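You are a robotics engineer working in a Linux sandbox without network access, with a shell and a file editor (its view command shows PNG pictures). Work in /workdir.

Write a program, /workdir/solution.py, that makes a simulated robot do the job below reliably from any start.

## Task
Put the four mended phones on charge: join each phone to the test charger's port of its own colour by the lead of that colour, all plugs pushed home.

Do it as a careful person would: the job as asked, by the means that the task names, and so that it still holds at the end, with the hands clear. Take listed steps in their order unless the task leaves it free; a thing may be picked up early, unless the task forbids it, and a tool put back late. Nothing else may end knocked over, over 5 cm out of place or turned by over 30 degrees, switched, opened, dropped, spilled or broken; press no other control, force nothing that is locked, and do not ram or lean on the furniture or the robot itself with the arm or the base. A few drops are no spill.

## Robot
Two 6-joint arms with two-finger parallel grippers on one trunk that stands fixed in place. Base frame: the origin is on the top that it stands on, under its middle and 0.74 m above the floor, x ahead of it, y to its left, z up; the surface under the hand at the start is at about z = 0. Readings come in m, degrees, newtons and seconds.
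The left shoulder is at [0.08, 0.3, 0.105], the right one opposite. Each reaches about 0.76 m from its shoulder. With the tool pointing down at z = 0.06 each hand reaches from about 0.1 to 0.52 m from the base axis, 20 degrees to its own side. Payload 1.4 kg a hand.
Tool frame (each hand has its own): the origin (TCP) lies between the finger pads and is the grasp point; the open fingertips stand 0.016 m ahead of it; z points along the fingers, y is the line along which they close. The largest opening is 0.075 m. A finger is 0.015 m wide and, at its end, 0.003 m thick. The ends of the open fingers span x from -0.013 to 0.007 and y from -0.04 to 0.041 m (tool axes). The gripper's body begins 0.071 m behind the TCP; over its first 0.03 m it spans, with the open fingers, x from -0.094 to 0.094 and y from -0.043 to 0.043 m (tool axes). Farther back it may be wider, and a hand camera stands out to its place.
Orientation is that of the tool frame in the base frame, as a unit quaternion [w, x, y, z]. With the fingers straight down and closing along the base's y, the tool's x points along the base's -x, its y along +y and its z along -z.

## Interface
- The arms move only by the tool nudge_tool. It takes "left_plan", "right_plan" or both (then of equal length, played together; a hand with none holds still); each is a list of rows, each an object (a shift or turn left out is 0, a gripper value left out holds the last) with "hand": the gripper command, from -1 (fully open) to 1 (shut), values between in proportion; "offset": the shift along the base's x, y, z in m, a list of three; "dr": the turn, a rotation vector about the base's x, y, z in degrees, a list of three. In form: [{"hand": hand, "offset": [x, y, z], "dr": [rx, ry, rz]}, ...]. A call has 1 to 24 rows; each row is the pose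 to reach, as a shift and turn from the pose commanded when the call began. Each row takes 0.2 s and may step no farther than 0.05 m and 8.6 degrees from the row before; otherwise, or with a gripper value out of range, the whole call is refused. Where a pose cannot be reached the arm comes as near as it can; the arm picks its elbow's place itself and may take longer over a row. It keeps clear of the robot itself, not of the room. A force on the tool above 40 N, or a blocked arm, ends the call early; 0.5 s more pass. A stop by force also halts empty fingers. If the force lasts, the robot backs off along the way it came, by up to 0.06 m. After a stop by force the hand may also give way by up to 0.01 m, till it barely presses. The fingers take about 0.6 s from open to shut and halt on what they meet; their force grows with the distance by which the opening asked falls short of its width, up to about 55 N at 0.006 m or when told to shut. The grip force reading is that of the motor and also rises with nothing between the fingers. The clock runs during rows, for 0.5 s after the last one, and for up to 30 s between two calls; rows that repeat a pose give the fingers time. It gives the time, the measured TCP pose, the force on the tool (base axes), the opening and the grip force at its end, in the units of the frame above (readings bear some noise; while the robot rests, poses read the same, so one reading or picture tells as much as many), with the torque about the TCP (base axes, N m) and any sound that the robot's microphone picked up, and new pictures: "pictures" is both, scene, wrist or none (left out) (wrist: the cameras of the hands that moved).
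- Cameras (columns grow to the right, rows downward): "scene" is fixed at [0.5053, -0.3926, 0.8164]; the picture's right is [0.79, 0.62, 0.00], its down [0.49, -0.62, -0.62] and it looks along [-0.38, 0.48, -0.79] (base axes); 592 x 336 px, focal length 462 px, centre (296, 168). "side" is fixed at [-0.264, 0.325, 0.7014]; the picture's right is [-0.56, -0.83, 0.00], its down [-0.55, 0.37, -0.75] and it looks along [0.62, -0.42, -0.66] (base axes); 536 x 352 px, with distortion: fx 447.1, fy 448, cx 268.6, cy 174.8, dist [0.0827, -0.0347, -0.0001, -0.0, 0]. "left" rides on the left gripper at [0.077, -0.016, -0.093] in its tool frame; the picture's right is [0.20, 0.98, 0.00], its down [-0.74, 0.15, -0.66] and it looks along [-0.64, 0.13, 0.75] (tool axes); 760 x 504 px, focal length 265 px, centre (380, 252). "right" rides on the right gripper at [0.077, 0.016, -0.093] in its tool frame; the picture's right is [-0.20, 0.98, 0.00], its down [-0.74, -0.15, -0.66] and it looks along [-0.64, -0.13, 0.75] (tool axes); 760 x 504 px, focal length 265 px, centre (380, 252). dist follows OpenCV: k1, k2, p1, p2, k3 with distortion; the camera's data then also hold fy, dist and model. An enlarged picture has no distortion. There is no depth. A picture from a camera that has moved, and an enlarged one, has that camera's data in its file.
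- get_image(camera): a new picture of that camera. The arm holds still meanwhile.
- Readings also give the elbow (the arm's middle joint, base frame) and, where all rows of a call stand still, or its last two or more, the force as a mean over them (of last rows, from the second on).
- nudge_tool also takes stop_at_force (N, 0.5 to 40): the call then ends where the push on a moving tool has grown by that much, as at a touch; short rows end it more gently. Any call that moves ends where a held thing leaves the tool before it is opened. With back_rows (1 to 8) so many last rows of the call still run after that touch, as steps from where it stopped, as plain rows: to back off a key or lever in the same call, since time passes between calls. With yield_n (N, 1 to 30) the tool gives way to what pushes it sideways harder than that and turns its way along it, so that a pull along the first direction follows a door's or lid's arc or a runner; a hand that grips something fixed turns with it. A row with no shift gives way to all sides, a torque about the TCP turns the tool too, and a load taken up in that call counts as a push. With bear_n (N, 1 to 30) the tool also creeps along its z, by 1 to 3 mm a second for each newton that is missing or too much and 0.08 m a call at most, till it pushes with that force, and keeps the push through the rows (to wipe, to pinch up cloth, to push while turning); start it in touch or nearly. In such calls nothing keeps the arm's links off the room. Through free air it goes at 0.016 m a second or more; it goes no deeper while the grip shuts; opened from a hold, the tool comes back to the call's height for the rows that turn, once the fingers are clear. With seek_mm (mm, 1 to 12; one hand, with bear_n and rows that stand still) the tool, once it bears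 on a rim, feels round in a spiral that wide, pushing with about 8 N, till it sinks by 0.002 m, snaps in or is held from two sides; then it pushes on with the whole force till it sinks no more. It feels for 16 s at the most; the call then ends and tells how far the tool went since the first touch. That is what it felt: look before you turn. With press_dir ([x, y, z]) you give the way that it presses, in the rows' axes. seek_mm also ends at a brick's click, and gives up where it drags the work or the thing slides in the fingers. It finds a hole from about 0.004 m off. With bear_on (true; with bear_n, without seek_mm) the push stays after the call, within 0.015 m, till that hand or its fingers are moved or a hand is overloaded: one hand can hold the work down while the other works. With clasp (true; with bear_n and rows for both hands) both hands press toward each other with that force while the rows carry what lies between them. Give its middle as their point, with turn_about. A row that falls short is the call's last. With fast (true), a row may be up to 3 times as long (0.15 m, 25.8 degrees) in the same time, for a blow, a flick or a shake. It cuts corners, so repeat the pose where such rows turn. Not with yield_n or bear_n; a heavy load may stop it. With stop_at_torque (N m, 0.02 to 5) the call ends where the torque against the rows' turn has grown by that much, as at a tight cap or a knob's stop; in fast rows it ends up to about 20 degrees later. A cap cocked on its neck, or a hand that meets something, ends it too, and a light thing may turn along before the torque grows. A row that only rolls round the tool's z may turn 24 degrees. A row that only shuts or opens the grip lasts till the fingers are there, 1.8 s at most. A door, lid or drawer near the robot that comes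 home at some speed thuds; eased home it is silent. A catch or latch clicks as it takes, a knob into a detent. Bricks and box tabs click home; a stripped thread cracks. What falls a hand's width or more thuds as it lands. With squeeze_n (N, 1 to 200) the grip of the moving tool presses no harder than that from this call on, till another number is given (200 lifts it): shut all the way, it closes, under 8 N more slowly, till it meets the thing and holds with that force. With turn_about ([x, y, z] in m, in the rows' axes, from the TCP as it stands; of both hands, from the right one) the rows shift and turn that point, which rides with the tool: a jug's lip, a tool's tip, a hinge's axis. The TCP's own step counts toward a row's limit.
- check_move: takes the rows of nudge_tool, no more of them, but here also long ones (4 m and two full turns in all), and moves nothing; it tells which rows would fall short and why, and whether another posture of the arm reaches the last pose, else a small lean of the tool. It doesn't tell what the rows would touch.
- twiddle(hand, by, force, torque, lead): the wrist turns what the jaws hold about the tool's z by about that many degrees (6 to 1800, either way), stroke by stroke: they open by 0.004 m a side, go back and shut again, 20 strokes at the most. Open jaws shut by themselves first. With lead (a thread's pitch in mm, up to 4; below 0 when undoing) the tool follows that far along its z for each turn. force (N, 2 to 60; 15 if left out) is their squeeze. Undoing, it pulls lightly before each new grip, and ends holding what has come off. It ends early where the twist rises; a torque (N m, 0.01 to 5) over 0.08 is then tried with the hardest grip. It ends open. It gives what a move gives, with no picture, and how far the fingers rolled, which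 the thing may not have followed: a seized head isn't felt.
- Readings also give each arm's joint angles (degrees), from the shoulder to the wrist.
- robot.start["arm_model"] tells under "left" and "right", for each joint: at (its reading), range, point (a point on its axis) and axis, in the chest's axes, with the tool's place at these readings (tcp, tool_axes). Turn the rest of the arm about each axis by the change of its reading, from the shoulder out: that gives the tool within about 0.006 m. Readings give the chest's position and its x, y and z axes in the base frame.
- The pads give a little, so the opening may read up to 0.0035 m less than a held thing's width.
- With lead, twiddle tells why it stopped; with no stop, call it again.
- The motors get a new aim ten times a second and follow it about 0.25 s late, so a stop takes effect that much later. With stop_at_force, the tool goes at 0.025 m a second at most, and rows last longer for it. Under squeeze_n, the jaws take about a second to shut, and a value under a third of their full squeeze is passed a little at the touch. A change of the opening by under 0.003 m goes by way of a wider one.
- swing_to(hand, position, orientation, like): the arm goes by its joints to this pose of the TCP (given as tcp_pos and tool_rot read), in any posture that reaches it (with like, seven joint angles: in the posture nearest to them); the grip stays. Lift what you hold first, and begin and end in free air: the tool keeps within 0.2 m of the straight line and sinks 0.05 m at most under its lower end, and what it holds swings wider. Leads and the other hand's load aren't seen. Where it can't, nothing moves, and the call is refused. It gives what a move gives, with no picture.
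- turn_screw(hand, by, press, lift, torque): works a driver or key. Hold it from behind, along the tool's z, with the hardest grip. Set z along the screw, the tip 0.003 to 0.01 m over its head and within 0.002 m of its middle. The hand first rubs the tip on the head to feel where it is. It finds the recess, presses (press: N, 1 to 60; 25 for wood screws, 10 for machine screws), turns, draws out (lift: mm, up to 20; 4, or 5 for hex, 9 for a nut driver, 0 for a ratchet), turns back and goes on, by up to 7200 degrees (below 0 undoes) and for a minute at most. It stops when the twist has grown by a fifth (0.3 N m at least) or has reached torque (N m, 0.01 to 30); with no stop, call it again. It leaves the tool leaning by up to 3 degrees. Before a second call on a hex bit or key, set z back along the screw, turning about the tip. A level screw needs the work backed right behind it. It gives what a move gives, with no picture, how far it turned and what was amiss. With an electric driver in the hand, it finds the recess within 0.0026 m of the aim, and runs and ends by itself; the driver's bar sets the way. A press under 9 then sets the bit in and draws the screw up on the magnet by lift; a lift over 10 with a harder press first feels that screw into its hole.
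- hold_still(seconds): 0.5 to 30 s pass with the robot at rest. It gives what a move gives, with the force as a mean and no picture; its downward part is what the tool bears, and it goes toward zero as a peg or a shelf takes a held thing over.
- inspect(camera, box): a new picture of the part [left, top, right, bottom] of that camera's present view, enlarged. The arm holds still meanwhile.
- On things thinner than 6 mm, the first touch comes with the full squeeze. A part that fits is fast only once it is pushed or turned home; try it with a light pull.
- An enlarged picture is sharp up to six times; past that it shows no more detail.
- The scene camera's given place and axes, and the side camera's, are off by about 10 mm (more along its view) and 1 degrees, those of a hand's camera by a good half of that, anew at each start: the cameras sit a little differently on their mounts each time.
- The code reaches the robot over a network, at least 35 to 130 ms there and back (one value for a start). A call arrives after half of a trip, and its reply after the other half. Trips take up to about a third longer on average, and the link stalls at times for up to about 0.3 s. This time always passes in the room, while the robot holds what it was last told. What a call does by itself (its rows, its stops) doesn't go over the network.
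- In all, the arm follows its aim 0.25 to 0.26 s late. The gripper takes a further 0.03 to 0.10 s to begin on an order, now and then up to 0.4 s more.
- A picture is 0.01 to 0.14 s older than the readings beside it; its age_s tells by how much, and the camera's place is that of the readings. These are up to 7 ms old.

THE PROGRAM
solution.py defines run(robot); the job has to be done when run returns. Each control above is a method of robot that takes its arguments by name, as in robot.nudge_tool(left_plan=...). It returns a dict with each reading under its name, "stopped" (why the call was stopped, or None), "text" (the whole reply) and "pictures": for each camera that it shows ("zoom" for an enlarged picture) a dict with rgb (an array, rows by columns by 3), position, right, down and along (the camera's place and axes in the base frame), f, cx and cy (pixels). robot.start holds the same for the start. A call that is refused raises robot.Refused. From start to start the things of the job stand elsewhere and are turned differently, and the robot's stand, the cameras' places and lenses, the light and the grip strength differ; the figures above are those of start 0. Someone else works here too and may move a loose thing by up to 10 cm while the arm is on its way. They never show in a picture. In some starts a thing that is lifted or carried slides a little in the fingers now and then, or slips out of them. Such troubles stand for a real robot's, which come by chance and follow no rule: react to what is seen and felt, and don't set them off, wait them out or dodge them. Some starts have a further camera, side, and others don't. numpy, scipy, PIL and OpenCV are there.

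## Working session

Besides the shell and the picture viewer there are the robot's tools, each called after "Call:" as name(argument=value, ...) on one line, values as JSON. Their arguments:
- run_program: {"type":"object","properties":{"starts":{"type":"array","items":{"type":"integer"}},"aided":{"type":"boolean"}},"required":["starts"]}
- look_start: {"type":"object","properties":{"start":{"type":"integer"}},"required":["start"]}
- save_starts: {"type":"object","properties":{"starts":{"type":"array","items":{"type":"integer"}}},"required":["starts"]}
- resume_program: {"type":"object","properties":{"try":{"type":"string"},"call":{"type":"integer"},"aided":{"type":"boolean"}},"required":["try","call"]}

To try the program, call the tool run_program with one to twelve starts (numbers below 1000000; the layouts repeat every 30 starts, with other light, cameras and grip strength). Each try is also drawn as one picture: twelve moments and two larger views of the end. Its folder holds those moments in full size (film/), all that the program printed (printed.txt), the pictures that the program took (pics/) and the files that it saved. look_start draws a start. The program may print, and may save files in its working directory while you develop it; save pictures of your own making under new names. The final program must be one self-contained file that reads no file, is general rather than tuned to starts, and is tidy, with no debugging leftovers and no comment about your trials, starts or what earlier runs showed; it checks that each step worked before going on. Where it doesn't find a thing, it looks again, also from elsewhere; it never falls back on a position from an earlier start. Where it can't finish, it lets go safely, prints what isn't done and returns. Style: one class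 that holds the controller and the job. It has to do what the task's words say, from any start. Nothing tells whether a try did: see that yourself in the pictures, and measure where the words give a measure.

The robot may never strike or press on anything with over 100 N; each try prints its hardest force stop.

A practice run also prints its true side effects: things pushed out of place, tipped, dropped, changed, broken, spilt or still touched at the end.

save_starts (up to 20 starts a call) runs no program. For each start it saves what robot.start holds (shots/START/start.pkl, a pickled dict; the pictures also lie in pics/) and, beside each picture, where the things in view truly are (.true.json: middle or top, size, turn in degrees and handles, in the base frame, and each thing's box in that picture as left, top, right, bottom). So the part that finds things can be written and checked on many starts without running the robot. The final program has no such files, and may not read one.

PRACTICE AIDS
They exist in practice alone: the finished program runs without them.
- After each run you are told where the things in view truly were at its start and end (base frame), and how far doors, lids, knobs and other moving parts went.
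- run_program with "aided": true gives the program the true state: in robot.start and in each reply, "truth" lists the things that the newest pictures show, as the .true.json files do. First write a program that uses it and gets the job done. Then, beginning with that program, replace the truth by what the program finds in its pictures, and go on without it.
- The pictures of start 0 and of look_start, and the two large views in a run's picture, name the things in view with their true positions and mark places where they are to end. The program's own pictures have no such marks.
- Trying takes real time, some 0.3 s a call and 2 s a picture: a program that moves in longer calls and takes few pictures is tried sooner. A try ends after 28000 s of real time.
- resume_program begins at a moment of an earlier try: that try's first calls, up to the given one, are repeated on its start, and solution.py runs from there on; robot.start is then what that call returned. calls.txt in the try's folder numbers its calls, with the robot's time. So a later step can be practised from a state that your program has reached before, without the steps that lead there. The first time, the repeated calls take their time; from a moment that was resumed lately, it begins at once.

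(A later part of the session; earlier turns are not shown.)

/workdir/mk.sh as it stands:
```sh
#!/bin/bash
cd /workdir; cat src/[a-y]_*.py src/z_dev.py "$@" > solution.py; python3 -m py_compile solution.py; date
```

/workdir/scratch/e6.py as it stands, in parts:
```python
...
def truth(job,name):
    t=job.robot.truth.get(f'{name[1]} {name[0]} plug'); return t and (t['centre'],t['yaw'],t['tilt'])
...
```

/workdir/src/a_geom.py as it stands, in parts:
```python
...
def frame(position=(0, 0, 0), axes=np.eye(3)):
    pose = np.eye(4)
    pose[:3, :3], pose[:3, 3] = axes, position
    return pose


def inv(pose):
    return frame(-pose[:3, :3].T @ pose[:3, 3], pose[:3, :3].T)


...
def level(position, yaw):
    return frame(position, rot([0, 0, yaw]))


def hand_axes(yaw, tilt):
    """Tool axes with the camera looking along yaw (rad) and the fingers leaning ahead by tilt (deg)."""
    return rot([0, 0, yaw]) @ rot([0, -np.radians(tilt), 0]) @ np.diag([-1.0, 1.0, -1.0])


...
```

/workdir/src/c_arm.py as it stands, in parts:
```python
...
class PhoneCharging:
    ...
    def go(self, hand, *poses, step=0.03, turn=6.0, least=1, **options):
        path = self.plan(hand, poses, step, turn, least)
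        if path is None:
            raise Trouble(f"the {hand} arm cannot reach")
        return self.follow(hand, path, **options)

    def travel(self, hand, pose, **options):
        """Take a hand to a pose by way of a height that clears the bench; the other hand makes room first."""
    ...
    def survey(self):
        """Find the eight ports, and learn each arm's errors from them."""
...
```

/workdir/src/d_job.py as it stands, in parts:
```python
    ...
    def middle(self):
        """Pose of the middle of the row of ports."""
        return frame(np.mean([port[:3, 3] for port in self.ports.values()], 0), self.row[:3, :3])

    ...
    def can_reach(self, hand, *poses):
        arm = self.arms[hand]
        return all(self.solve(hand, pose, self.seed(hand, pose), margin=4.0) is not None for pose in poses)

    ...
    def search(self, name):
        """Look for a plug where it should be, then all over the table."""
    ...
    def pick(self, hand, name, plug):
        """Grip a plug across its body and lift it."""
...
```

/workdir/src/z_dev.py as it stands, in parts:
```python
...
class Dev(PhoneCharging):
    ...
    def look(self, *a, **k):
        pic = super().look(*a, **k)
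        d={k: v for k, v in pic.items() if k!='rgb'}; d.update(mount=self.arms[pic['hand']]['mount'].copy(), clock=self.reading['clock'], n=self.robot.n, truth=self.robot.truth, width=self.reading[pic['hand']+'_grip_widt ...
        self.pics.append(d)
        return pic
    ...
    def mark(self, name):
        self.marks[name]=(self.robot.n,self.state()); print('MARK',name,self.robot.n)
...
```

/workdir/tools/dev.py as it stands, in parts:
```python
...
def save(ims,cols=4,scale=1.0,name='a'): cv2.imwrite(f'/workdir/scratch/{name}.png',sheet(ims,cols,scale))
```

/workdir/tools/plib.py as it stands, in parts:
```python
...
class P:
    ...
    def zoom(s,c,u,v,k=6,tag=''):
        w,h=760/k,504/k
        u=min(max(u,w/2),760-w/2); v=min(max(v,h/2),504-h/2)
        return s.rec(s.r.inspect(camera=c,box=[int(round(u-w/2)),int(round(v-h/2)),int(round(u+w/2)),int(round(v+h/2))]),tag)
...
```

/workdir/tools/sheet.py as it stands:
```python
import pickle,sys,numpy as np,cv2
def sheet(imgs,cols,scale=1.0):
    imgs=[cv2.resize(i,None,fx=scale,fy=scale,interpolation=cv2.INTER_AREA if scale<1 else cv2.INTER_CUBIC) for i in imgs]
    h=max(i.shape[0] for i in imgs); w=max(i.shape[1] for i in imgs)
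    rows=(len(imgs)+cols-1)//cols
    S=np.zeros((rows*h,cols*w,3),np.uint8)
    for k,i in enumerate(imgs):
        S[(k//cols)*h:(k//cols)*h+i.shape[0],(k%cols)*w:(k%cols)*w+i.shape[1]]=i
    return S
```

View /workdir/scratch/a.png

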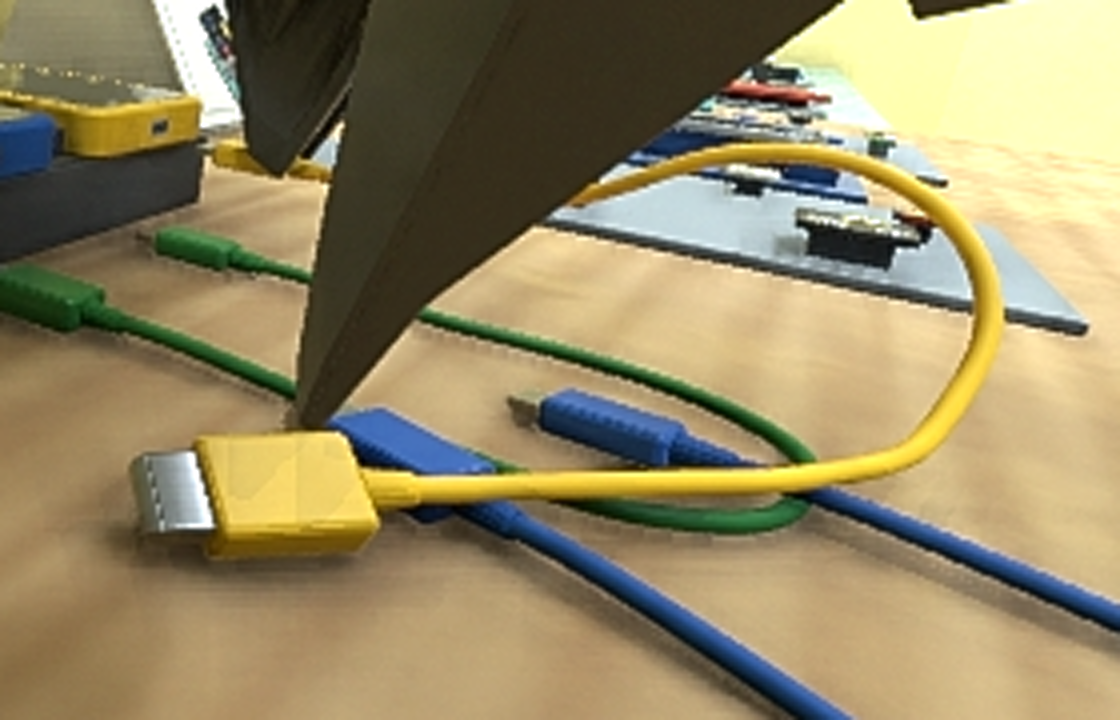

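```bash
cd /workdir; cat scratch/lay.py | head -50; ls shots | tr '\n' ' '; ls shots/0 shots/0/pics
```

```text
exec(open('/workdir/tools/dev.py').read())
out=[]
COL=dict(red=(40,40,220),green=(40,160,40),blue=(220,80,30),yellow=(0,190,230))
for s in range(30):
    T={}
    for f in glob.glob(f'/workdir/shots/{s}/pics/*.true.json'):
        for t in json.load(open(f))['things']: T[t['name']]=t
    im=np.full((250,440,3),255,np.uint8)
    def P(p): return (int((0.42-p[1])*550),int((0.50-p[0])*550))
    off=dict(green=.215,red=.127,blue=-.127,yellow=-.215)
    ph=([(T[c+' phone']['centre'],c) for c in off if c+' phone' in T]+[([0.56,0.275],'green')])[0]; fx=ph[0][0]-0.074; cy=ph[0][1]-off[ph[1]]
    for c,y in list(off.items())+[('red',.054),('green',.018),('yellow',-.018),('blue',-.054)]:
        w=0.036 if abs(y)>0.1 else 0.013
        cv2.rectangle(im,P((fx,cy+y+w)),P((fx+0.03,cy+y-w)),COL[c],-1)
    for c in COL:
        ends=[]
        for k,W in (('wide',9),('narrow',5)):
            t=T.get(f'{k} {c} plug')
            if not t: continue
            a=np.radians(t['yaw']+90); d=np.array([np.cos(a),np.sin(a),0]); m=np.array(t['centre'])
            cv2.line(im,P(m-d*0.012),P(m+d*0.015),COL[c],W); ends.append((m,d))
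        if len(ends)==2:
            d=ends[0][1]; mid=(ends[0][0]+ends[1][0])/2-d*0.105; r=(ends[0][0]-ends[1][0])/2
            pts=[ends[0][0]]+[mid+r*np.cos(a)-d*0.036*np.sin(a) for a in np.linspace(0,np.pi,9)]+[ends[1][0]]
            cv2.polylines(im,[np.array([P(p) for p in pts])],False,COL[c],2)
    cv2.circle(im,P((0.08,0.3)),8,(0,0,0),-1); cv2.circle(im,P((0.08,-0.3)),8,(0,0,0),-1)
    cv2.putText(im,str(s),(5,22),0,0.8,(0,0,0),2); cv2.rectangle(im,(0,0),(439,249),(0,0,0),1); out.append(im)
save(out,5,0.85)
0 1 10 11 12 13 14 15 16 17 18 19 2 20 21 22 23 24 25 26 27 28 29 3 4 5 6 7 8 9 shots/0:
pics
start.pkl

shots/0/pics:
000_left.json
000_left.png
000_left.true.json
000_right.json
000_right.png
000_right.true.json
000_scene.json
000_scene.png
000_scene.true.json
000_side.json
000_side.png
000_side.true.json
```

```bash
cd /workdir; python3 scratch/lay.py
```

```text
(no output)
```

View /workdir/scratch/a.png

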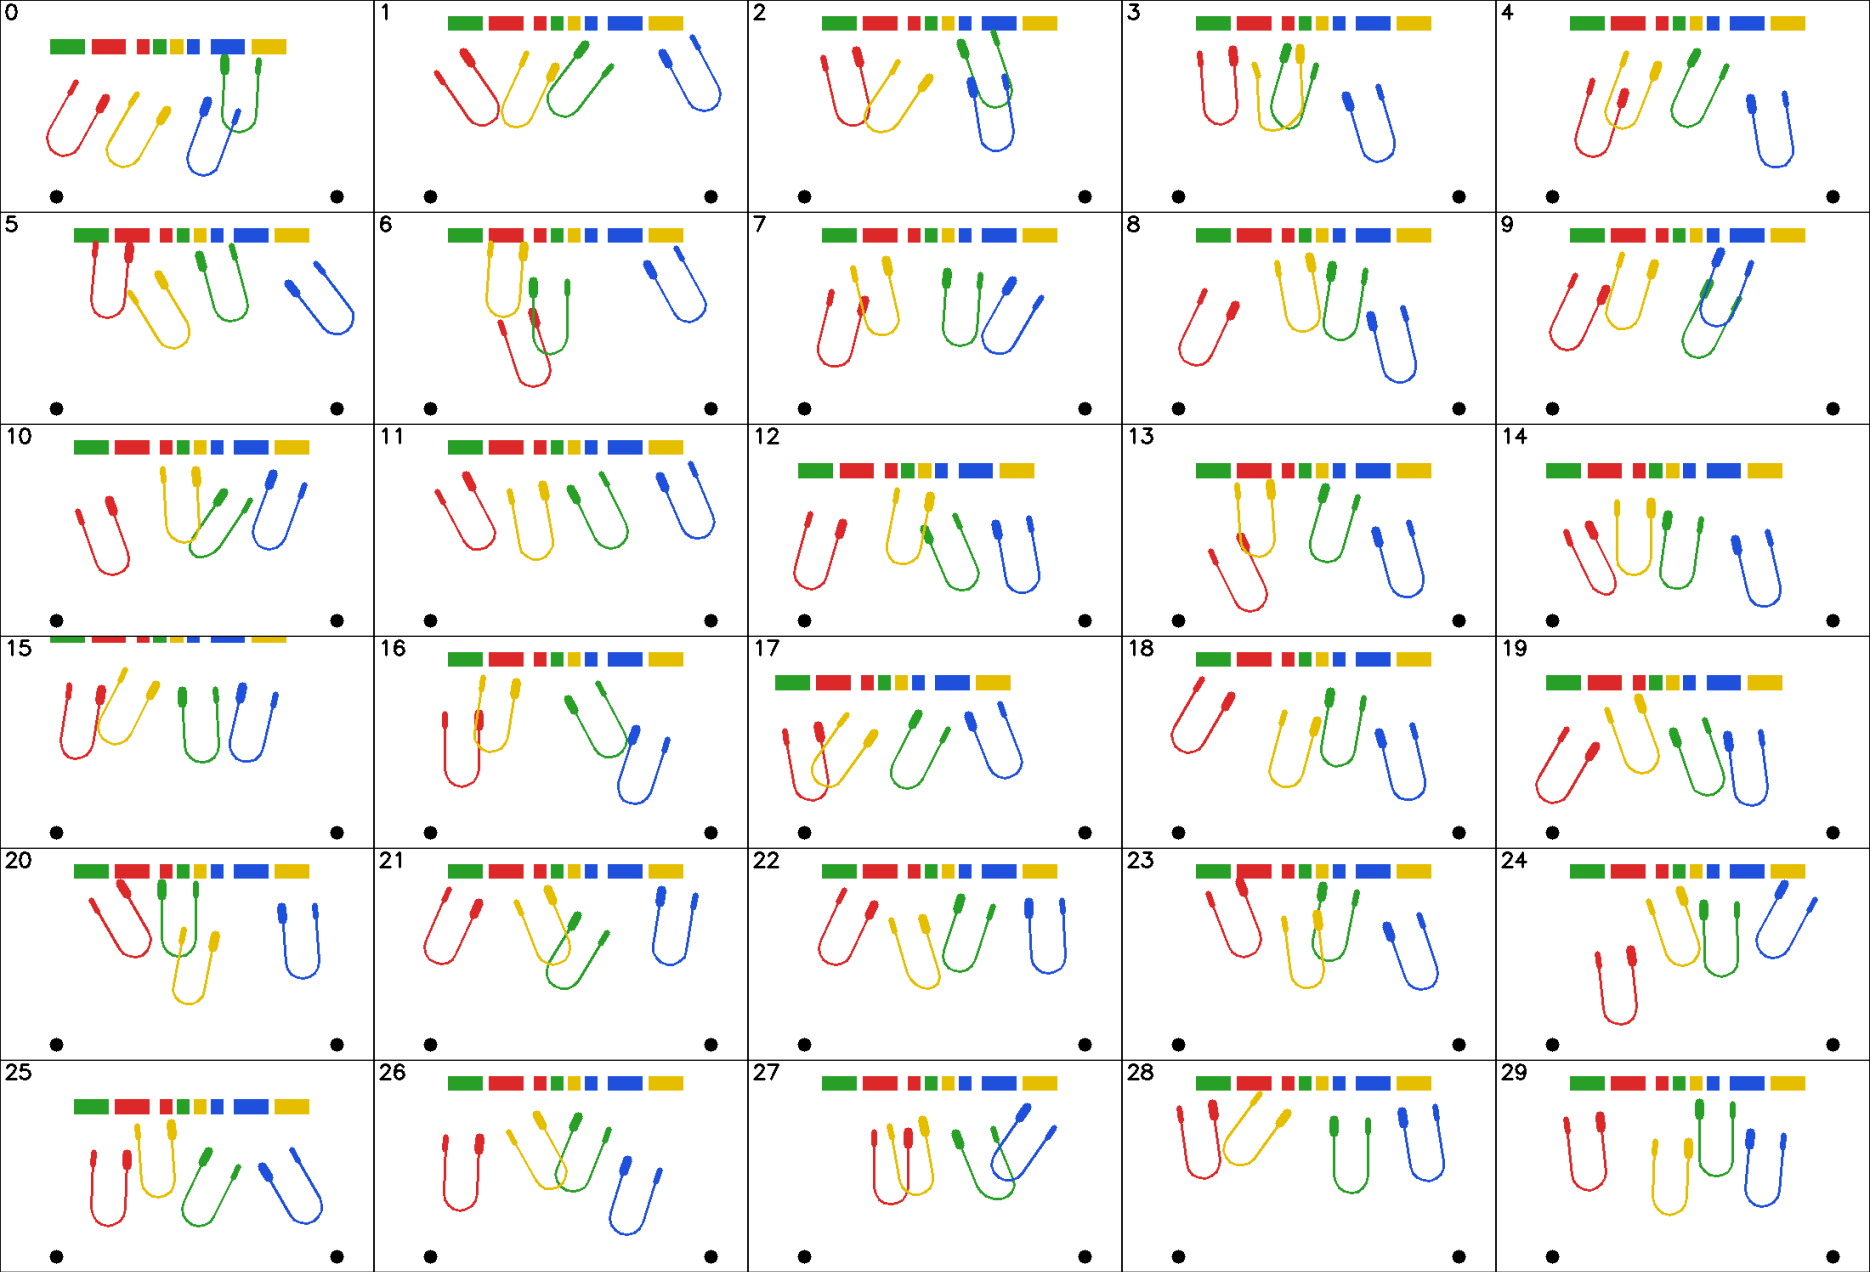

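```bash
cd /workdir; cat >> src/z_dev.py <<'E'
def tr(job,colour,cam='side'):
    if cam: job.robot.inspect(camera=cam,box=[130,60,430,260]) if cam=='side' else job.robot.get_image(camera=cam)
    out=[]
    for k in (f'narrow {colour} plug',f'wide {colour} plug',f'{colour} lead'):
        t=job.robot.truth.get(k); out.append(t and f"{(np.array(t['centre'])*1e3).astype(int)} yaw {t['yaw']+90:.0f} tilt {t['tilt']} z {t['foot_top_z']}")
    print('   TRUE',job.robot.n,*out,sep=' | ')
E
cat > scratch/e8.py <<'E'
RESUME=('014_start0','yellow narrow')
def experiment(job):
    name=('yellow','narrow'); hand='left'
    plug=job.search(name); job.pick(hand,name,plug); job.mark('picked'); tr(job,'yellow')
    def to(x,y,z,yaw=0): job.go(hand,level([x,y,z],np.radians(yaw))@inv(job.held['pose']),step=0.018,turn=4); tr(job,'yellow')
    for z in (0.04,0.07,0.10,0.14,0.18): to(0.297,0.126,z,-30)
    to(0.27,0.04,0.18); to(0.27,0.04,0.12); to(0.27,0.06,0.08); to(0.27,0.10,0.04); to(0.27,0.13,0.03); to(0.27,0.16,0.02)
    to(0.34,0.16,0.02); to(0.26,0.16,0.02); to(0.26,0.10,0.02)
E
./mk.sh scratch/e8.py
```

```text
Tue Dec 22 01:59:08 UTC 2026
```

Call:
resume_program(try="014_start0", call=33, aided=true)

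```text
start 0: the program ran to its end; ended at 68 s after 11 calls; force stops 0; side effects: ch lead yellow c is still touched; picture: runs/018_start0/film.png
truly, at the start (base frame, m): green lead middle [0.271, -0.092, 0.002]; wide green plug middle [0.36, -0.061, 0.004], turned -93.0 degrees; narrow green plug middle [0.356, -0.133, 0.004], turned -93.0 degrees; red lead middle [0.219, 0.275, 0.002]; wide red plug middle [0.277, 0.201, 0.004], turned -119.0 degrees; narrow red plug middle [0.312, 0.264, 0.004], turned -119.0 degrees; blue lead middle [0.177, -0.024, 0.003]; wide blue plug middle [0.271, -0.019, 0.004], turned -110.0 degrees; narrow blue plug middle [0.248, -0.085, 0.004], turned -109.0 degrees; yellow lead middle [0.194, 0.145, 0.002]; wide yellow plug middle [0.252, 0.071, 0.004], turned -120.0 degrees; narrow yellow plug middle [0.287, 0.134, 0.004], turned -120.0 degrees; green phone middle [0.459, 0.275, 0.031], turned -90.0 degrees; large camera middle [0.365, -0.309, 0.016], turned -86.0 degrees; logic board middle [0.365, -0.365, 0.015], turned -86.0 degrees; red phone middle [0.459, 0.187, 0.031], turned -90.0 degrees
truly, at the end (base frame, m): green lead middle [0.271, -0.092, 0.002]; wide green plug middle [0.36, -0.061, 0.004], turned -93.0 degrees; narrow green plug middle [0.356, -0.133, 0.004], turned -93.0 degrees; red lead middle [0.219, 0.275, 0.002]; wide red plug middle [0.277, 0.201, 0.004], turned -119.0 degrees; narrow red plug middle [0.312, 0.264, 0.004], turned -119.0 degrees; blue lead middle [0.177, -0.024, 0.003]; wide blue plug middle [0.271, -0.019, 0.004], turned -110.0 degrees; narrow blue plug middle [0.248, -0.085, 0.004], turned -109.0 degrees; yellow lead middle [0.195, 0.146, 0.008];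 wide yellow plug middle [0.252, 0.071, 0.004], turned -120.0 degrees; narrow yellow plug middle [0.288, 0.132, 0.025], turned -120.0 degrees; large camera middle [0.365, -0.309, 0.016], turned -86.0 degrees; logic board middle [0.365, -0.365, 0.015], turned -86.0 degrees; small camera middle [0.289, -0.309, 0.016], turned -90.0 degrees; selfie camera middle [0.299, -0.365, 0.015], turned -85.0 degrees
[53|35]    sees ('red', 'wide') 0.93 0.0 [284.67 195.51   4.05] [  0.   0. -27.]
[53|35]    sees ('red', 'narrow') 0.92 0.0 [320.26 254.98   4.2 ] [  0.   0. -27.]
[53|35]    sees ('green', 'wide') 0.92 0.0 [363.41 -63.56   4.3 ] [0. 0. 0.]
[53|35]    sees ('green', 'narrow') 0.9 0.0 [ 358.66 -133.57    4.51] [0. 0. 0.]
[53|35]    sees ('yellow', 'wide') 0.93 0.0 [258.95  66.91   4.31] [  0.   0. -27.]
[53|35]    sees ('yellow', 'narrow') 0.91 0.0 [295.57 127.85   4.56] [  0.   0. -27.]
[53|35]    sees ('blue', 'wide') 0.89 0.0 [276.45 -22.95   3.92] [  0.   0. -18.]
[57|37]   close narrow 0.94 (np.float64(0.67), '[298.13 126.19   4.13] [ -1.54  -0.65 -31.15]', np.float64(0.0))
[61|39]   close narrow 0.91 (np.float64(0.9), '[299.1  126.47   2.92] [ -1.28   0.26 -30.6 ]', np.float64(0.0))
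[61|39]   down [-3.76 -1.02 -0.38] [ 3.6  -0.97 -1.25] [ 0.31 -0.09  0.62]
[64|41]   close narrow 0.92 (np.float64(0.9), '[299.26 126.8    2.92] [ -1.21   0.3  -30.4 ]', np.float64(0.0))
[64|41]   down [-2.3   0.96 -0.39] [ 2.11  0.88 -0.58] [-0.16  0.43  0.31]
[66|42]   width 0.011
MARK picked 43
Traceback (most recent call last):
  File "solution.py", line 1120, in run
    try: experiment(job)
         ~~~~~~~~~~^^^^^
  File "solution.py", line 1132, in experiment
    plug=job.search(name); job.pick(hand,name,plug); job.mark('picked'); tr(job,'yellow')
                                                                         ~~^^^^^^^^^^^^^^
  File "solution.py", line 1127, in tr
    t=job.robot.truth.get(k); out.append(t and f"{(np.array(t['centre'])*1e3).astype(int)} yaw {t['yaw']+90:.0f} tilt {t['tilt']} z {t['foot_top_z']}")
                                                                                                ~^^^^^^^
KeyError: 'yaw'
```

```bash
cd /workdir; grep TRUE runs/018_start0/printed.txt; python3 - <<'E'
exec(open('/workdir/tools/dev.py').read())
fs=sorted(glob.glob('runs/018_start0/pics/*zoom.png'))[-15:]
save([cv2.imread(f) for f in fs],4,0.88)
E
```

```text
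(no output)
```

View /workdir/scratch/a.png

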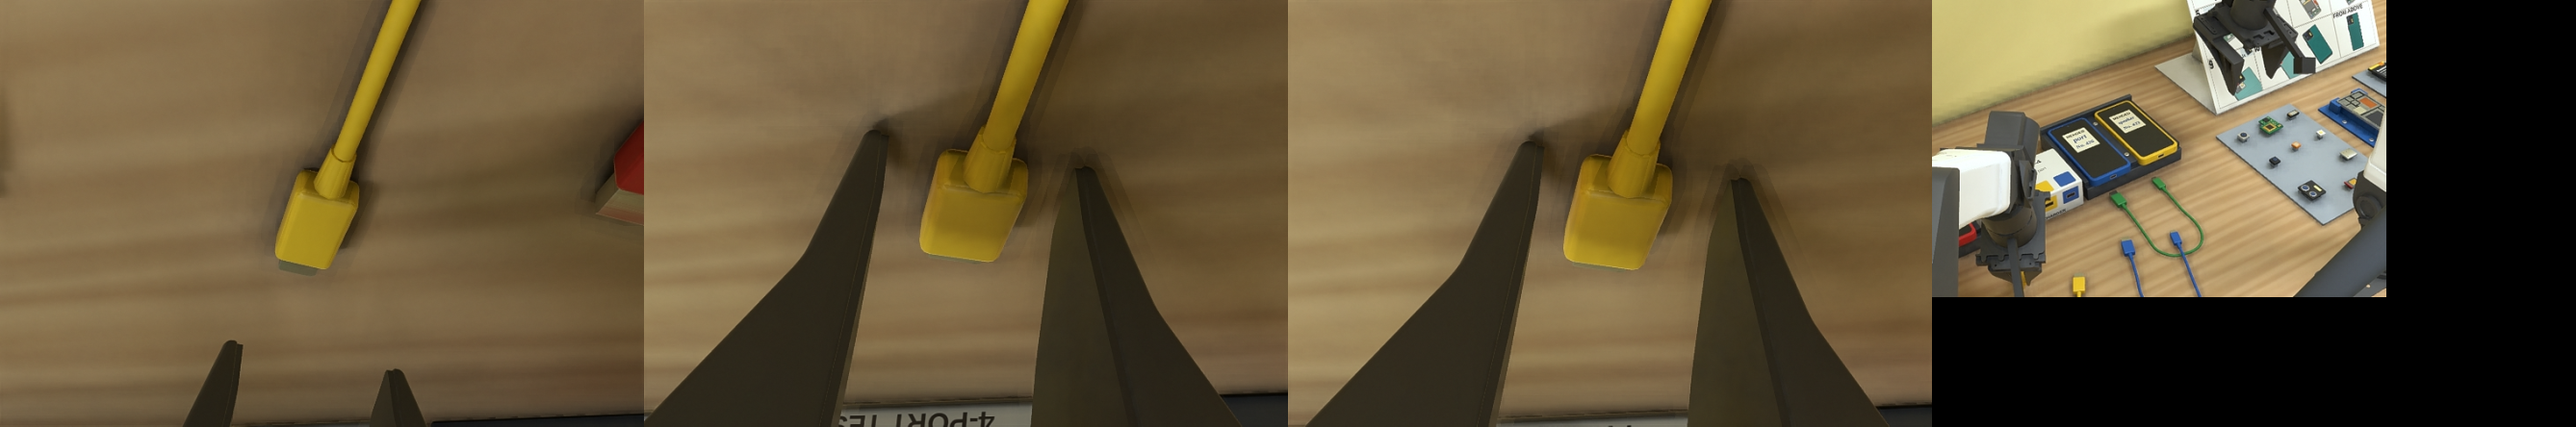

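```bash
cd /workdir; python3 - <<'E'
s=open('src/z_dev.py').read()
s=s[:s.index('def tr(')]+'''def tr(job,colour,cam='scene',box=None):
    if cam: job.robot.inspect(camera=cam,box=box) if box else job.robot.get_image(camera=cam)
    out=[]
    for k in (f'narrow {colour} plug',f'wide {colour} plug'):
        t=job.robot.truth.get(k); out.append(t and f"{(np.array(t['centre'])*1e3).astype(int)} yaw {t.get('yaw',0)+90:.0f} tilt {t.get('tilt')} z {t.get('foot_top_z')}")
    print('   TRUE',job.robot.n,*out,sep=' | ')
'''
open('src/z_dev.py','w').write(s)
E
cat > scratch/e8.py <<'E'
RESUME=('018_start0','picked')
def experiment(job):
    name=('yellow','narrow'); hand='left'
    job.go('right',frame([0.33,-0.16,0.14],hand_axes(np.radians(60),10)),frame([0.27,-0.12,0.10],hand_axes(np.radians(90),20)))
    job.mark('watch')
    def to(x,y,z,yaw=0): job.go(hand,level([x,y,z],np.radians(yaw))@inv(job.held['pose']),step=0.018,turn=4); tr(job,'yellow','right',[190,140,570,392])
    for z in (0.04,0.07,0.10,0.14,0.18): to(0.297,0.126,z,-30)
    to(0.27,0.10,0.18); to(0.27,0.10,0.12); to(0.27,0.12,0.08); to(0.27,0.16,0.04); to(0.27,0.19,0.03); to(0.27,0.22,0.02)
    to(0.34,0.20,0.02); to(0.26,0.20,0.02); to(0.26,0.14,0.02);  to(0.26,0.08,0.02)
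E
./mk.sh scratch/e8.py
```

```text
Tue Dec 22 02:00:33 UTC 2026
```

Call:
resume_program(try="018_start0", call=43, aided=true)

```text
start 0: the program ran to its end; ended at 102 s after 31 calls; force stops 0; side effects: ch lead yellow c is still touched; picture: runs/019_start0/film.png
truly, at the start (base frame, m): green lead middle [0.271, -0.092, 0.002]; wide green plug middle [0.36, -0.061, 0.004], turned -93.0 degrees; narrow green plug middle [0.356, -0.133, 0.004], turned -93.0 degrees; red lead middle [0.219, 0.275, 0.002]; wide red plug middle [0.277, 0.201, 0.004], turned -119.0 degrees; narrow red plug middle [0.312, 0.264, 0.004], turned -119.0 degrees; blue lead middle [0.177, -0.024, 0.003]; wide blue plug middle [0.271, -0.019, 0.004], turned -110.0 degrees; narrow blue plug middle [0.248, -0.085, 0.004], turned -109.0 degrees; yellow lead middle [0.194, 0.145, 0.002]; wide yellow plug middle [0.252, 0.071, 0.004], turned -120.0 degrees; narrow yellow plug middle [0.287, 0.134, 0.004], turned -120.0 degrees; green phone middle [0.459, 0.275, 0.031], turned -90.0 degrees; large camera middle [0.365, -0.309, 0.016], turned -86.0 degrees; logic board middle [0.365, -0.365, 0.015], turned -86.0 degrees; red phone middle [0.459, 0.187, 0.031], turned -90.0 degrees
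truly, at the end (base frame, m): green lead middle [0.271, -0.092, 0.002]; wide green plug middle [0.36, -0.061, 0.004], turned -93.0 degrees; narrow green plug middle [0.356, -0.133, 0.004], turned -93.0 degrees; red lead middle [0.219, 0.275, 0.002]; wide red plug middle [0.277, 0.201, 0.004], turned -119.0 degrees; narrow red plug middle [0.312, 0.264, 0.004], turned -119.0 degrees; blue lead middle [0.177, -0.024, 0.003]; wide blue plug middle [0.271, -0.019, 0.004], turned -110.0 degrees; narrow blue plug middle [0.248, -0.085, 0.004], turned -109.0 degrees; yellow lead middle [0.159, 0.071, 0.007]; wide yellow plug middle [0.241, 0.068, 0.004], turned -73.0 degrees; narrow yellow plug middle [0.248, 0.087, 0.02], turned -89.0 degrees; small camera middle [0.289, -0.309, 0.016], turned -90.0 degrees; camera bezel middle [0.207, -0.309, 0.015], turned -90.0 degrees; yellow phone middle [0.459, -0.155, 0.031], turned -90.0 degrees; blue phone middle [0.459, -0.067, 0.031], turned -90.0 degrees
MARK watch 44
   TRUE | 46 | [288 133  43] yaw -29 tilt 90 z [0.039, 0.047] | [252  71   4] yaw -30 tilt 90 z [0.0, 0.008]
   TRUE | 48 | [287 131  73] yaw -29 tilt 90 z [0.069, 0.077] | [252  70   6] yaw -32 tilt 90 z [0.0, 0.011]
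   TRUE | 50 | [287 132 103] yaw -29 tilt 89 z [0.099, 0.106] | [252  69   8] yaw -37 tilt 86 z [-0.001, 0.016]
   TRUE | 52 | [286 131 142] yaw -29 tilt 90 z [0.138, 0.145] | [253  66  11] yaw -52 tilt 74 z [-0.002, 0.025]
   TRUE | 54 | [287 130 179] yaw -29 tilt 89 z [0.175, 0.183] | [254  65  14] yaw -72 tilt 65 z [-0.003, 0.03]
   TRUE | 56 | [259 101 181] yaw 0 tilt 89 z [0.177, 0.184] | [247  55  13] yaw 269 tilt 68 z [-0.003, 0.029]
   TRUE | 58 | [258 102 119] yaw 1 tilt 90 z [0.115, 0.123] | [245  55  10] yaw -22 tilt 87 z [0.0, 0.02]
   TRUE | 60 | [258 122  81] yaw 1 tilt 90 z [0.078, 0.085] | [245  58   9] yaw -7 tilt 90 z [0.0, 0.018]
   TRUE | 62 | [258 163  42] yaw 1 tilt 90 z [0.038, 0.046] | [247  64   5] yaw -10 tilt 90 z [0.0, 0.009]
   TRUE | 64 | [257 193  33] yaw 1 tilt 90 z [0.029, 0.036] | [248  66   4] yaw -20 tilt 90 z [0.0, 0.008]
   TRUE | 66 | [259 223  23] yaw 1 tilt 90 z [0.019, 0.026] | [247  70   4] yaw -30 tilt 90 z [0.0, 0.008]
   TRUE | 68 | [328 202  25] yaw 0 tilt 90 z [0.021, 0.028] | [250  71   4] yaw -44 tilt 90 z [0.0, 0.008]
   TRUE | 70 | [246 207  22] yaw 1 tilt 90 z [0.019, 0.026] | [246  75   4] yaw -28 tilt 90 z [0.0, 0.008]
   TRUE | 72 | [248 144  20] yaw 1 tilt 90 z [0.017, 0.024] | [241  75   4] yaw -9 tilt 90 z [0.0, 0.008]
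   TRUE | 74 | [248  87  20] yaw 1 tilt 90 z [0.016, 0.024] | [241  68   4] yaw 17 tilt 90 z [0.0, 0.008]
```

```bash
cd /workdir; python3 - <<'E'
exec(open('/workdir/tools/dev.py').read())
fs=sorted(glob.glob('runs/019_start0/pics/*zoom.png'))[-15:]
save([cv2.imread(f)[::-1,::-1].copy() for f in fs],4,0.6)
E
```

```text
(no output)
```

View /workdir/scratch/a.png

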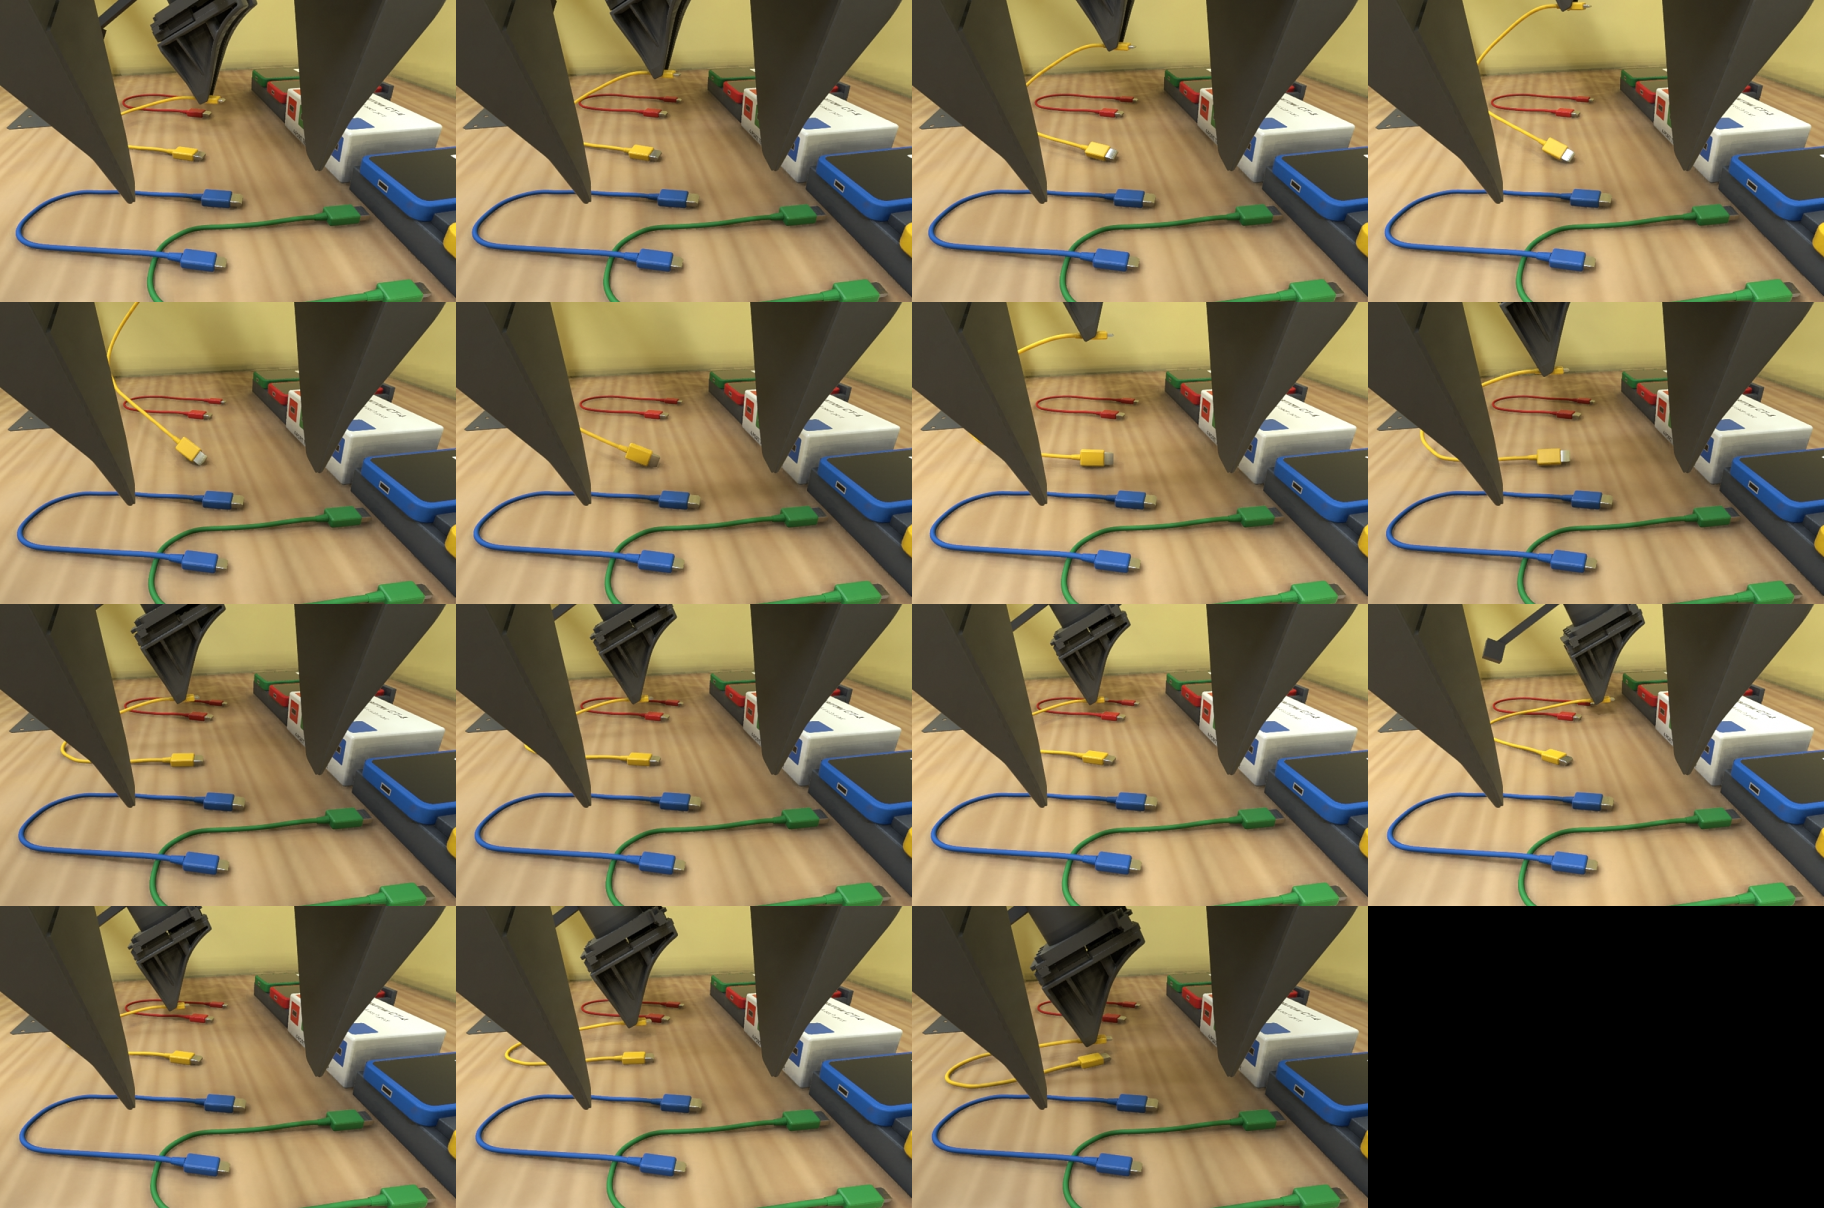

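```bash
cd /workdir; cat > scratch/e9.py <<'E'
def experiment(job):
    job.survey(); job.mark('survey')
    mid=job.middle()[1,3]; job.note=lambda *w:None
    for h,y in (('right',mid-0.17),('right',mid-0.03),('left',mid+0.05),('left',mid+0.19)):
        pose=frame([job.row[0,3]-0.085,y,0.12],hand_axes(0,-20))
        print(h,y,job.can_reach(h,pose))
        if job.can_reach(h,pose):
            job.travel(h,pose); job.look(h); job.look(h,[0,-0.33,1],2.0)
    job.mark('seen')
E
./mk.sh scratch/e9.py
```

```text
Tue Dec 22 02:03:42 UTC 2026
```

Call:
run_program(starts=[2,3,4,6,9,13,16,17,20,23,27,12], aided=true)

```text
start 2: the program crashed; ended at 32 s after 23 calls; force stops 0; side effects: none; picture: runs/020_start2/film.png
truly, at the start (base frame, m): green lead middle [0.324, -0.101, 0.007]; wide green plug middle [0.394, -0.041, 0.004], turned -71.0 degrees; narrow green plug middle [0.417, -0.109, 0.004], turned -71.0 degrees; red lead middle [0.286, 0.2, 0.004]; wide red plug middle [0.377, 0.184, 0.005], turned -77.0 degrees; narrow red plug middle [0.363, 0.256, 0.004], turned -76.0 degrees; blue lead middle [0.231, -0.11, 0.002]; wide blue plug middle [0.311, -0.06, 0.004], turned -81.0 degrees; narrow blue plug middle [0.323, -0.131, 0.004], turned -81.0 degrees; yellow lead middle [0.265, 0.12, 0.004]; wide yellow plug middle [0.322, 0.041, 0.004], turned -124.0 degrees; narrow yellow plug middle [0.355, 0.106, 0.004], turned -120.0 degrees; large camera middle [0.415, -0.359, 0.016], turned -86.0 degrees; small camera middle [0.339, -0.359, 0.016], turned -90.0 degrees; green phone middle [0.509, 0.225, 0.031], turned -90.0 degrees; logic board middle [0.415, -0.415, 0.015], turned -86.0 degrees
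truly, at the end (base frame, m): green lead middle [0.324, -0.101, 0.007]; wide green plug middle [0.394, -0.041, 0.004], turned -71.0 degrees; narrow green plug middle [0.417, -0.109, 0.004], turned -71.0 degrees; red lead middle [0.286, 0.2, 0.004]; wide red plug middle [0.377, 0.184, 0.005], turned -77.0 degrees; narrow red plug middle [0.363, 0.256, 0.004], turned -76.0 degrees; blue lead middle [0.231, -0.11, 0.002]; wide blue plug middle [0.311, -0.06, 0.004], turned -81.0 degrees; narrow blue plug middle [0.323, -0.131, 0.004], turned -81.0 degrees; yellow lead middle [0.265, 0.12, 0.004]; wide yellow plug middle [0.322, 0.041, 0.004], turned -124.0 degrees; narrow yellow plug middle [0.355, 0.106, 0.004], turned -120.0 degrees; yellow phone middle [0.509, -0.205, 0.031], turned -90.0 degrees; green phone middle [0.509, 0.225, 0.031], turned -90.0 degrees; large camera middle [0.415, -0.359, 0.016], turned -86.0 degrees; camera bezel middle [0.257, -0.359, 0.015], turned -90.0 degrees
[3|2] fingers left [ 4.47 -0.39  0.63] [-0.27 78.5  -0.18]
[20|14] fingers right [-1.49  0.66 -4.34] [ 0.27 78.5   0.16]
[31|23] calib 40 [-0.01 -0.22 -0.37  0.66 -1.12  3.29] [-4.64  3.13  1.99] [ 0.97  0.08 -1.06 -0.98 -2.3  -0.85] [-3.94 -2.58  2.02] 
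 row 0.4364252939756649 0.9454180142586818 {('blue', 'narrow'): [438.0, -109.3, 30.9], ('blue', 'wide'): [437.0, -38.1, 31.0], ('green', 'narrow'): [433.1, 220.9, 31.3], ('green', 'wide'): [435.5, 31.9, 31.1], ('red', 'narrow'): [434.6, 137.2, 30.6], ('red', 'wide'): [435.5, 67.0, 30.8], ('yellow', 'narrow'): [439.9, -193.8, 31.1], ('yellow', 'wide'): [436.1, -3.4, 31.2]} 
 rms [1.37 0.39 1.84 1.37 1.3  0.85]
MARK survey 23
right -0.15594267343115095 False
right -0.01594267343115094 False
left 0.06405732656884906 False
left 0.20405732656884906 False
MARK seen 23
Traceback (most recent call last):
  File "solution.py", line 1122, in run
    job.dump()
    ~~~~~~~~^^
  File "solution.py", line 1115, in dump
    pickle.dump(dict(pics=self.pics, state=self.state(), marks=self.marks), open('dev.pkl', 'wb'))
    ~~~~~~~~~~~^^^^^^^^^^^^^^^^^^^^^^^^^^^^^^^^^^^^^^^^^^^^^^^^^^^^^^^^^^^^^^^^^^^^^^^^^^^^^^^^^^^
AttributeError: Can't get local object 'experiment.<locals>.<lambda>'

start 3: the program crashed; ended at 30 s after 23 calls; force stops 0; side effects: none; picture: runs/020_start3/film.png
truly, at the start (base frame, m): green lead middle [0.284, 0.068, 0.002]; wide green plug middle [0.385, 0.07, 0.004], turned -106.0 degrees; narrow green plug middle [0.346, 0.008, 0.004], turned -106.0 degrees; red lead middle [0.288, 0.211, 0.002]; wide red plug middle [0.378, 0.181, 0.004], turned -86.0 degrees; narrow red plug middle [0.372, 0.252, 0.004], turned -86.0 degrees; blue lead middle [0.207, -0.123, 0.002]; wide blue plug middle [0.281, -0.064, 0.004], turned -74.0 degrees; narrow blue plug middle [0.301, -0.133, 0.004], turned -74.0 degrees; yellow lead middle [0.282, 0.064, 0.006]; wide yellow plug middle [0.383, 0.039, 0.004], turned -87.0 degrees; narrow yellow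 plug middle [0.348, 0.132, 0.004], turned -70.0 degrees; large camera middle [0.415, -0.359, 0.016], turned -86.0 degrees; small camera middle [0.339, -0.359, 0.016], turned -90.0 degrees; green phone middle [0.509, 0.225, 0.031], turned -90.0 degrees; logic board middle [0.415, -0.415, 0.015], turned -86.0 degrees
truly, at the end (base frame, m): green lead middle [0.284, 0.068, 0.002]; wide green plug middle [0.385, 0.07, 0.004], turned -106.0 degrees; narrow green plug middle [0.346, 0.008, 0.004], turned -106.0 degrees; red lead middle [0.288, 0.211, 0.002]; wide red plug middle [0.378, 0.181, 0.004], turned -86.0 degrees; narrow red plug middle [0.372, 0.252, 0.004], turned -86.0 degrees; blue lead middle [0.207, -0.123, 0.002]; wide blue plug middle [0.281, -0.064, 0.004], turned -74.0 degrees; narrow blue plug middle [0.301, -0.133, 0.004], turned -74.0 degrees; yellow lead middle [0.282, 0.064, 0.006]; wide yellow plug middle [0.383, 0.039, 0.004], turned -87.0 degrees; narrow yellow plug middle [0.348, 0.132, 0.004], turned -70.0 degrees; yellow phone middle [0.509, -0.205, 0.031], turned -90.0 degrees; green phone middle [0.509, 0.225, 0.031], turned -90.0 degrees; large camera middle [0.415, -0.359, 0.016], turned -86.0 degrees; camera bezel middle [0.257, -0.359, 0.015], turned -90.0 degrees
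[3|2] fingers left [-3.15  2.29  0.37] [-0.44 78.5  -0.27]
[20|14] fingers right [-4.03 -2.76  7.49] [-0.31 78.5  -0.21]
[30|23] calib 33 [-0.4  -0.19  0.68  2.33 -1.48  1.71] [-2.41  1.4   0.41] [ 0.76  1.01 -1.65  2.5  -2.55  0.57] [-5.54 -4.94  1.59] 
 row 0.4267889532995141 1.3178793965001516 {('blue', 'narrow'): [429.4, -108.8, 30.5], ('blue', 'wide'): [427.3, -39.7, 31.2], ('green', 'narrow'): [421.7, 222.7, 31.5], ('green', 'wide'): [425.8, 31.1, 31.1], ('red', 'narrow'): [424.0, 137.0, 30.7], ('red', 'wide'): [425.3, 66.3, 31.0], ('yellow', 'narrow'): [431.5, -194.2, 30.8], ('yellow', 'wide'): [426.7, -4.1, 31.0]} 
 rms [1.31 0.35 1.75 1.25 1.05 0.77]
MARK survey 23
right -0.1562257239553097 False
right -0.01622572395530969 False
left 0.06377427604469031 False
left 0.2037742760446903 False
MARK seen 23
Traceback (most recent call last):
  File "solution.py", line 1122, in run
    job.dump()
    ~~~~~~~~^^
  File "solution.py", line 1115, in dump
    pickle.dump(dict(pics=self.pics, state=self.state(), marks=self.marks), open('dev.pkl', 'wb'))
    ~~~~~~~~~~~^^^^^^^^^^^^^^^^^^^^^^^^^^^^^^^^^^^^^^^^^^^^^^^^^^^^^^^^^^^^^^^^^^^^^^^^^^^^^^^^^^^
AttributeError: Can't get local object 'experiment.<locals>.<lambda>'

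start 4: the program crashed; ended at 31 s after 23 calls; force stops 0; side effects: none; picture: runs/020_start4/film.png
truly, at the start (base frame, m): green lead middle [0.281, 0.001, 0.002]; wide green plug middle [0.375, -0.003, 0.004], turned -115.0 degrees; narrow green plug middle [0.345, -0.068, 0.004], turned -115.0 degrees; red lead middle [0.218, 0.21, 0.004]; wide red plug middle [0.289, 0.149, 0.005], turned -107.0 degrees; narrow red plug middle [0.313, 0.218, 0.004], turned -107.0 degrees; blue lead middle [0.195, -0.178, 0.002]; wide blue plug middle [0.276, -0.127, 0.004], turned -81.0 degrees; narrow blue plug middle [0.287, -0.199, 0.004], turned -81.0 degrees; yellow lead middle [0.278, 0.145, 0.002]; wide yellow plug middle [0.346, 0.079, 0.004], turned -111.0 degrees; narrow yellow plug middle [0.372, 0.146, 0.004], turned -111.0 degrees; large camera middle [0.415, -0.359, 0.016], turned -86.0 degrees; small camera middle [0.339, -0.359, 0.016], turned -90.0 degrees; green phone middle [0.509, 0.225, 0.031], turned -90.0 degrees; logic board middle [0.415, -0.415, 0.015], turned -86.0 degrees
truly, at the end (base frame, m): green lead middle [0.281, 0.001, 0.002]; wide green plug middle [0.375, -0.003, 0.004], turned -115.0 degrees; narrow green plug middle [0.345, -0.068, 0.004], turned -115.0 degrees; red lead middle [0.218, 0.21, 0.004]; wide red plug middle [0.289, 0.149, 0.005], turned -107.0 degrees; narrow red plug middle [0.313, 0.218, 0.004], turned -107.0 degrees; blue lead middle [0.195, -0.178, 0.002]; wide blue plug middle [0.276, -0.127, 0.004], turned -81.0 degrees; narrow blue plug middle [0.287, -0.199, 0.004], turned -81.0 degrees; yellow lead middle [0.278, 0.145, 0.002]; wide yellow plug middle [0.346, 0.079, 0.004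], turned -111.0 degrees; narrow yellow plug middle [0.372, 0.146, 0.004], turned -111.0 degrees; small camera middle [0.339, -0.359, 0.016], turned -90.0 degrees; yellow phone middle [0.509, -0.205, 0.031], turned -90.0 degrees; large camera middle [0.415, -0.359, 0.016], turned -86.0 degrees; green phone middle [0.509, 0.225, 0.031], turned -90.0 degrees
[3|2] fingers left [-4.96  1.2   1.77] [-0.22 78.4  -0.14]
[20|14] fingers right [ 3.3  -7.87  9.07] [-0.  78.1 -0. ]
[31|23] calib 34 [ 2.64  0.03 -1.12 -1.39 -2.3   1.13] [-3.68  1.83  1.81] [-2.68  1.14  0.04  4.8  -1.48  1.34] [-4.2  -2.7   0.44] 
 row 0.4320175546904439 -2.600881279804439 {('blue', 'narrow'): [425.7, -131.9, 31.1], ('blue', 'wide'): [429.4, -60.3, 30.7], ('green', 'narrow'): [441.3, 200.8, 31.1], ('green', 'wide'): [432.3, 10.2, 31.1], ('red', 'narrow'): [437.6, 115.1, 30.7], ('red', 'wide'): [433.9, 45.7, 31.2], ('yellow', 'narrow'): [422.4, -217.7, 30.9], ('yellow', 'wide'): [430.7, -24.8, 31.0]} 
 rms [1.12 0.6  1.65 1.05 1.   0.67]
MARK survey 23
right -0.17786674257316082 False
right -0.03786674257316079 False
left 0.04213325742683921 False
left 0.1821332574268392 False
MARK seen 23
Traceback (most recent call last):
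  File "solution.py", line 1122, in run
    job.dump()
    ~~~~~~~~^^
  File "solution.py", line 1115, in dump
    pickle.dump(dict(pics=self.pics, state=self.state(), marks=self.marks), open('dev.pkl', 'wb'))
    ~~~~~~~~~~~^^^^^^^^^^^^^^^^^^^^^^^^^^^^^^^^^^^^^^^^^^^^^^^^^^^^^^^^^^^^^^^^^^^^^^^^^^^^^^^^^^^
AttributeError: Can't get local object 'experiment.<locals>.<lambda>'

start 6: the program crashed; ended at 30 s after 23 calls; force stops 0; side effects: none; picture: runs/020_start6/film.png
truly, at the start (base frame, m): green lead middle [0.252, 0.029, 0.002]; wide green plug middle [0.337, 0.079, 0.004], turned -90.0 degrees; narrow green plug middle [0.337, 0.007, 0.004], turned -90.0 degrees; red lead middle [0.179, 0.084, 0.002]; wide red plug middle [0.273, 0.077, 0.004], turned -72.0 degrees; narrow red plug middle [0.25, 0.145, 0.004], turned -72.0 degrees; blue lead middle [0.317, -0.245, 0.002]; wide blue plug middle [0.375, -0.171, 0.004], turned -61.0 degrees; narrow blue plug middle [0.41, -0.234, 0.004], turned -61.0 degrees; yellow lead middle [0.329, 0.141, 0.002]; wide yellow plug middle [0.414, 0.1, 0.004], turned -94.0 degrees; narrow yellow plug middle [0.419, 0.171, 0.004], turned -94.0 degrees; large camera middle [0.415, -0.359, 0.016], turned -86.0 degrees; small camera middle [0.339, -0.359, 0.016], turned -90.0 degrees; green phone middle [0.509, 0.225, 0.031], turned -90.0 degrees; logic board middle [0.415, -0.415, 0.015], turned -86.0 degrees
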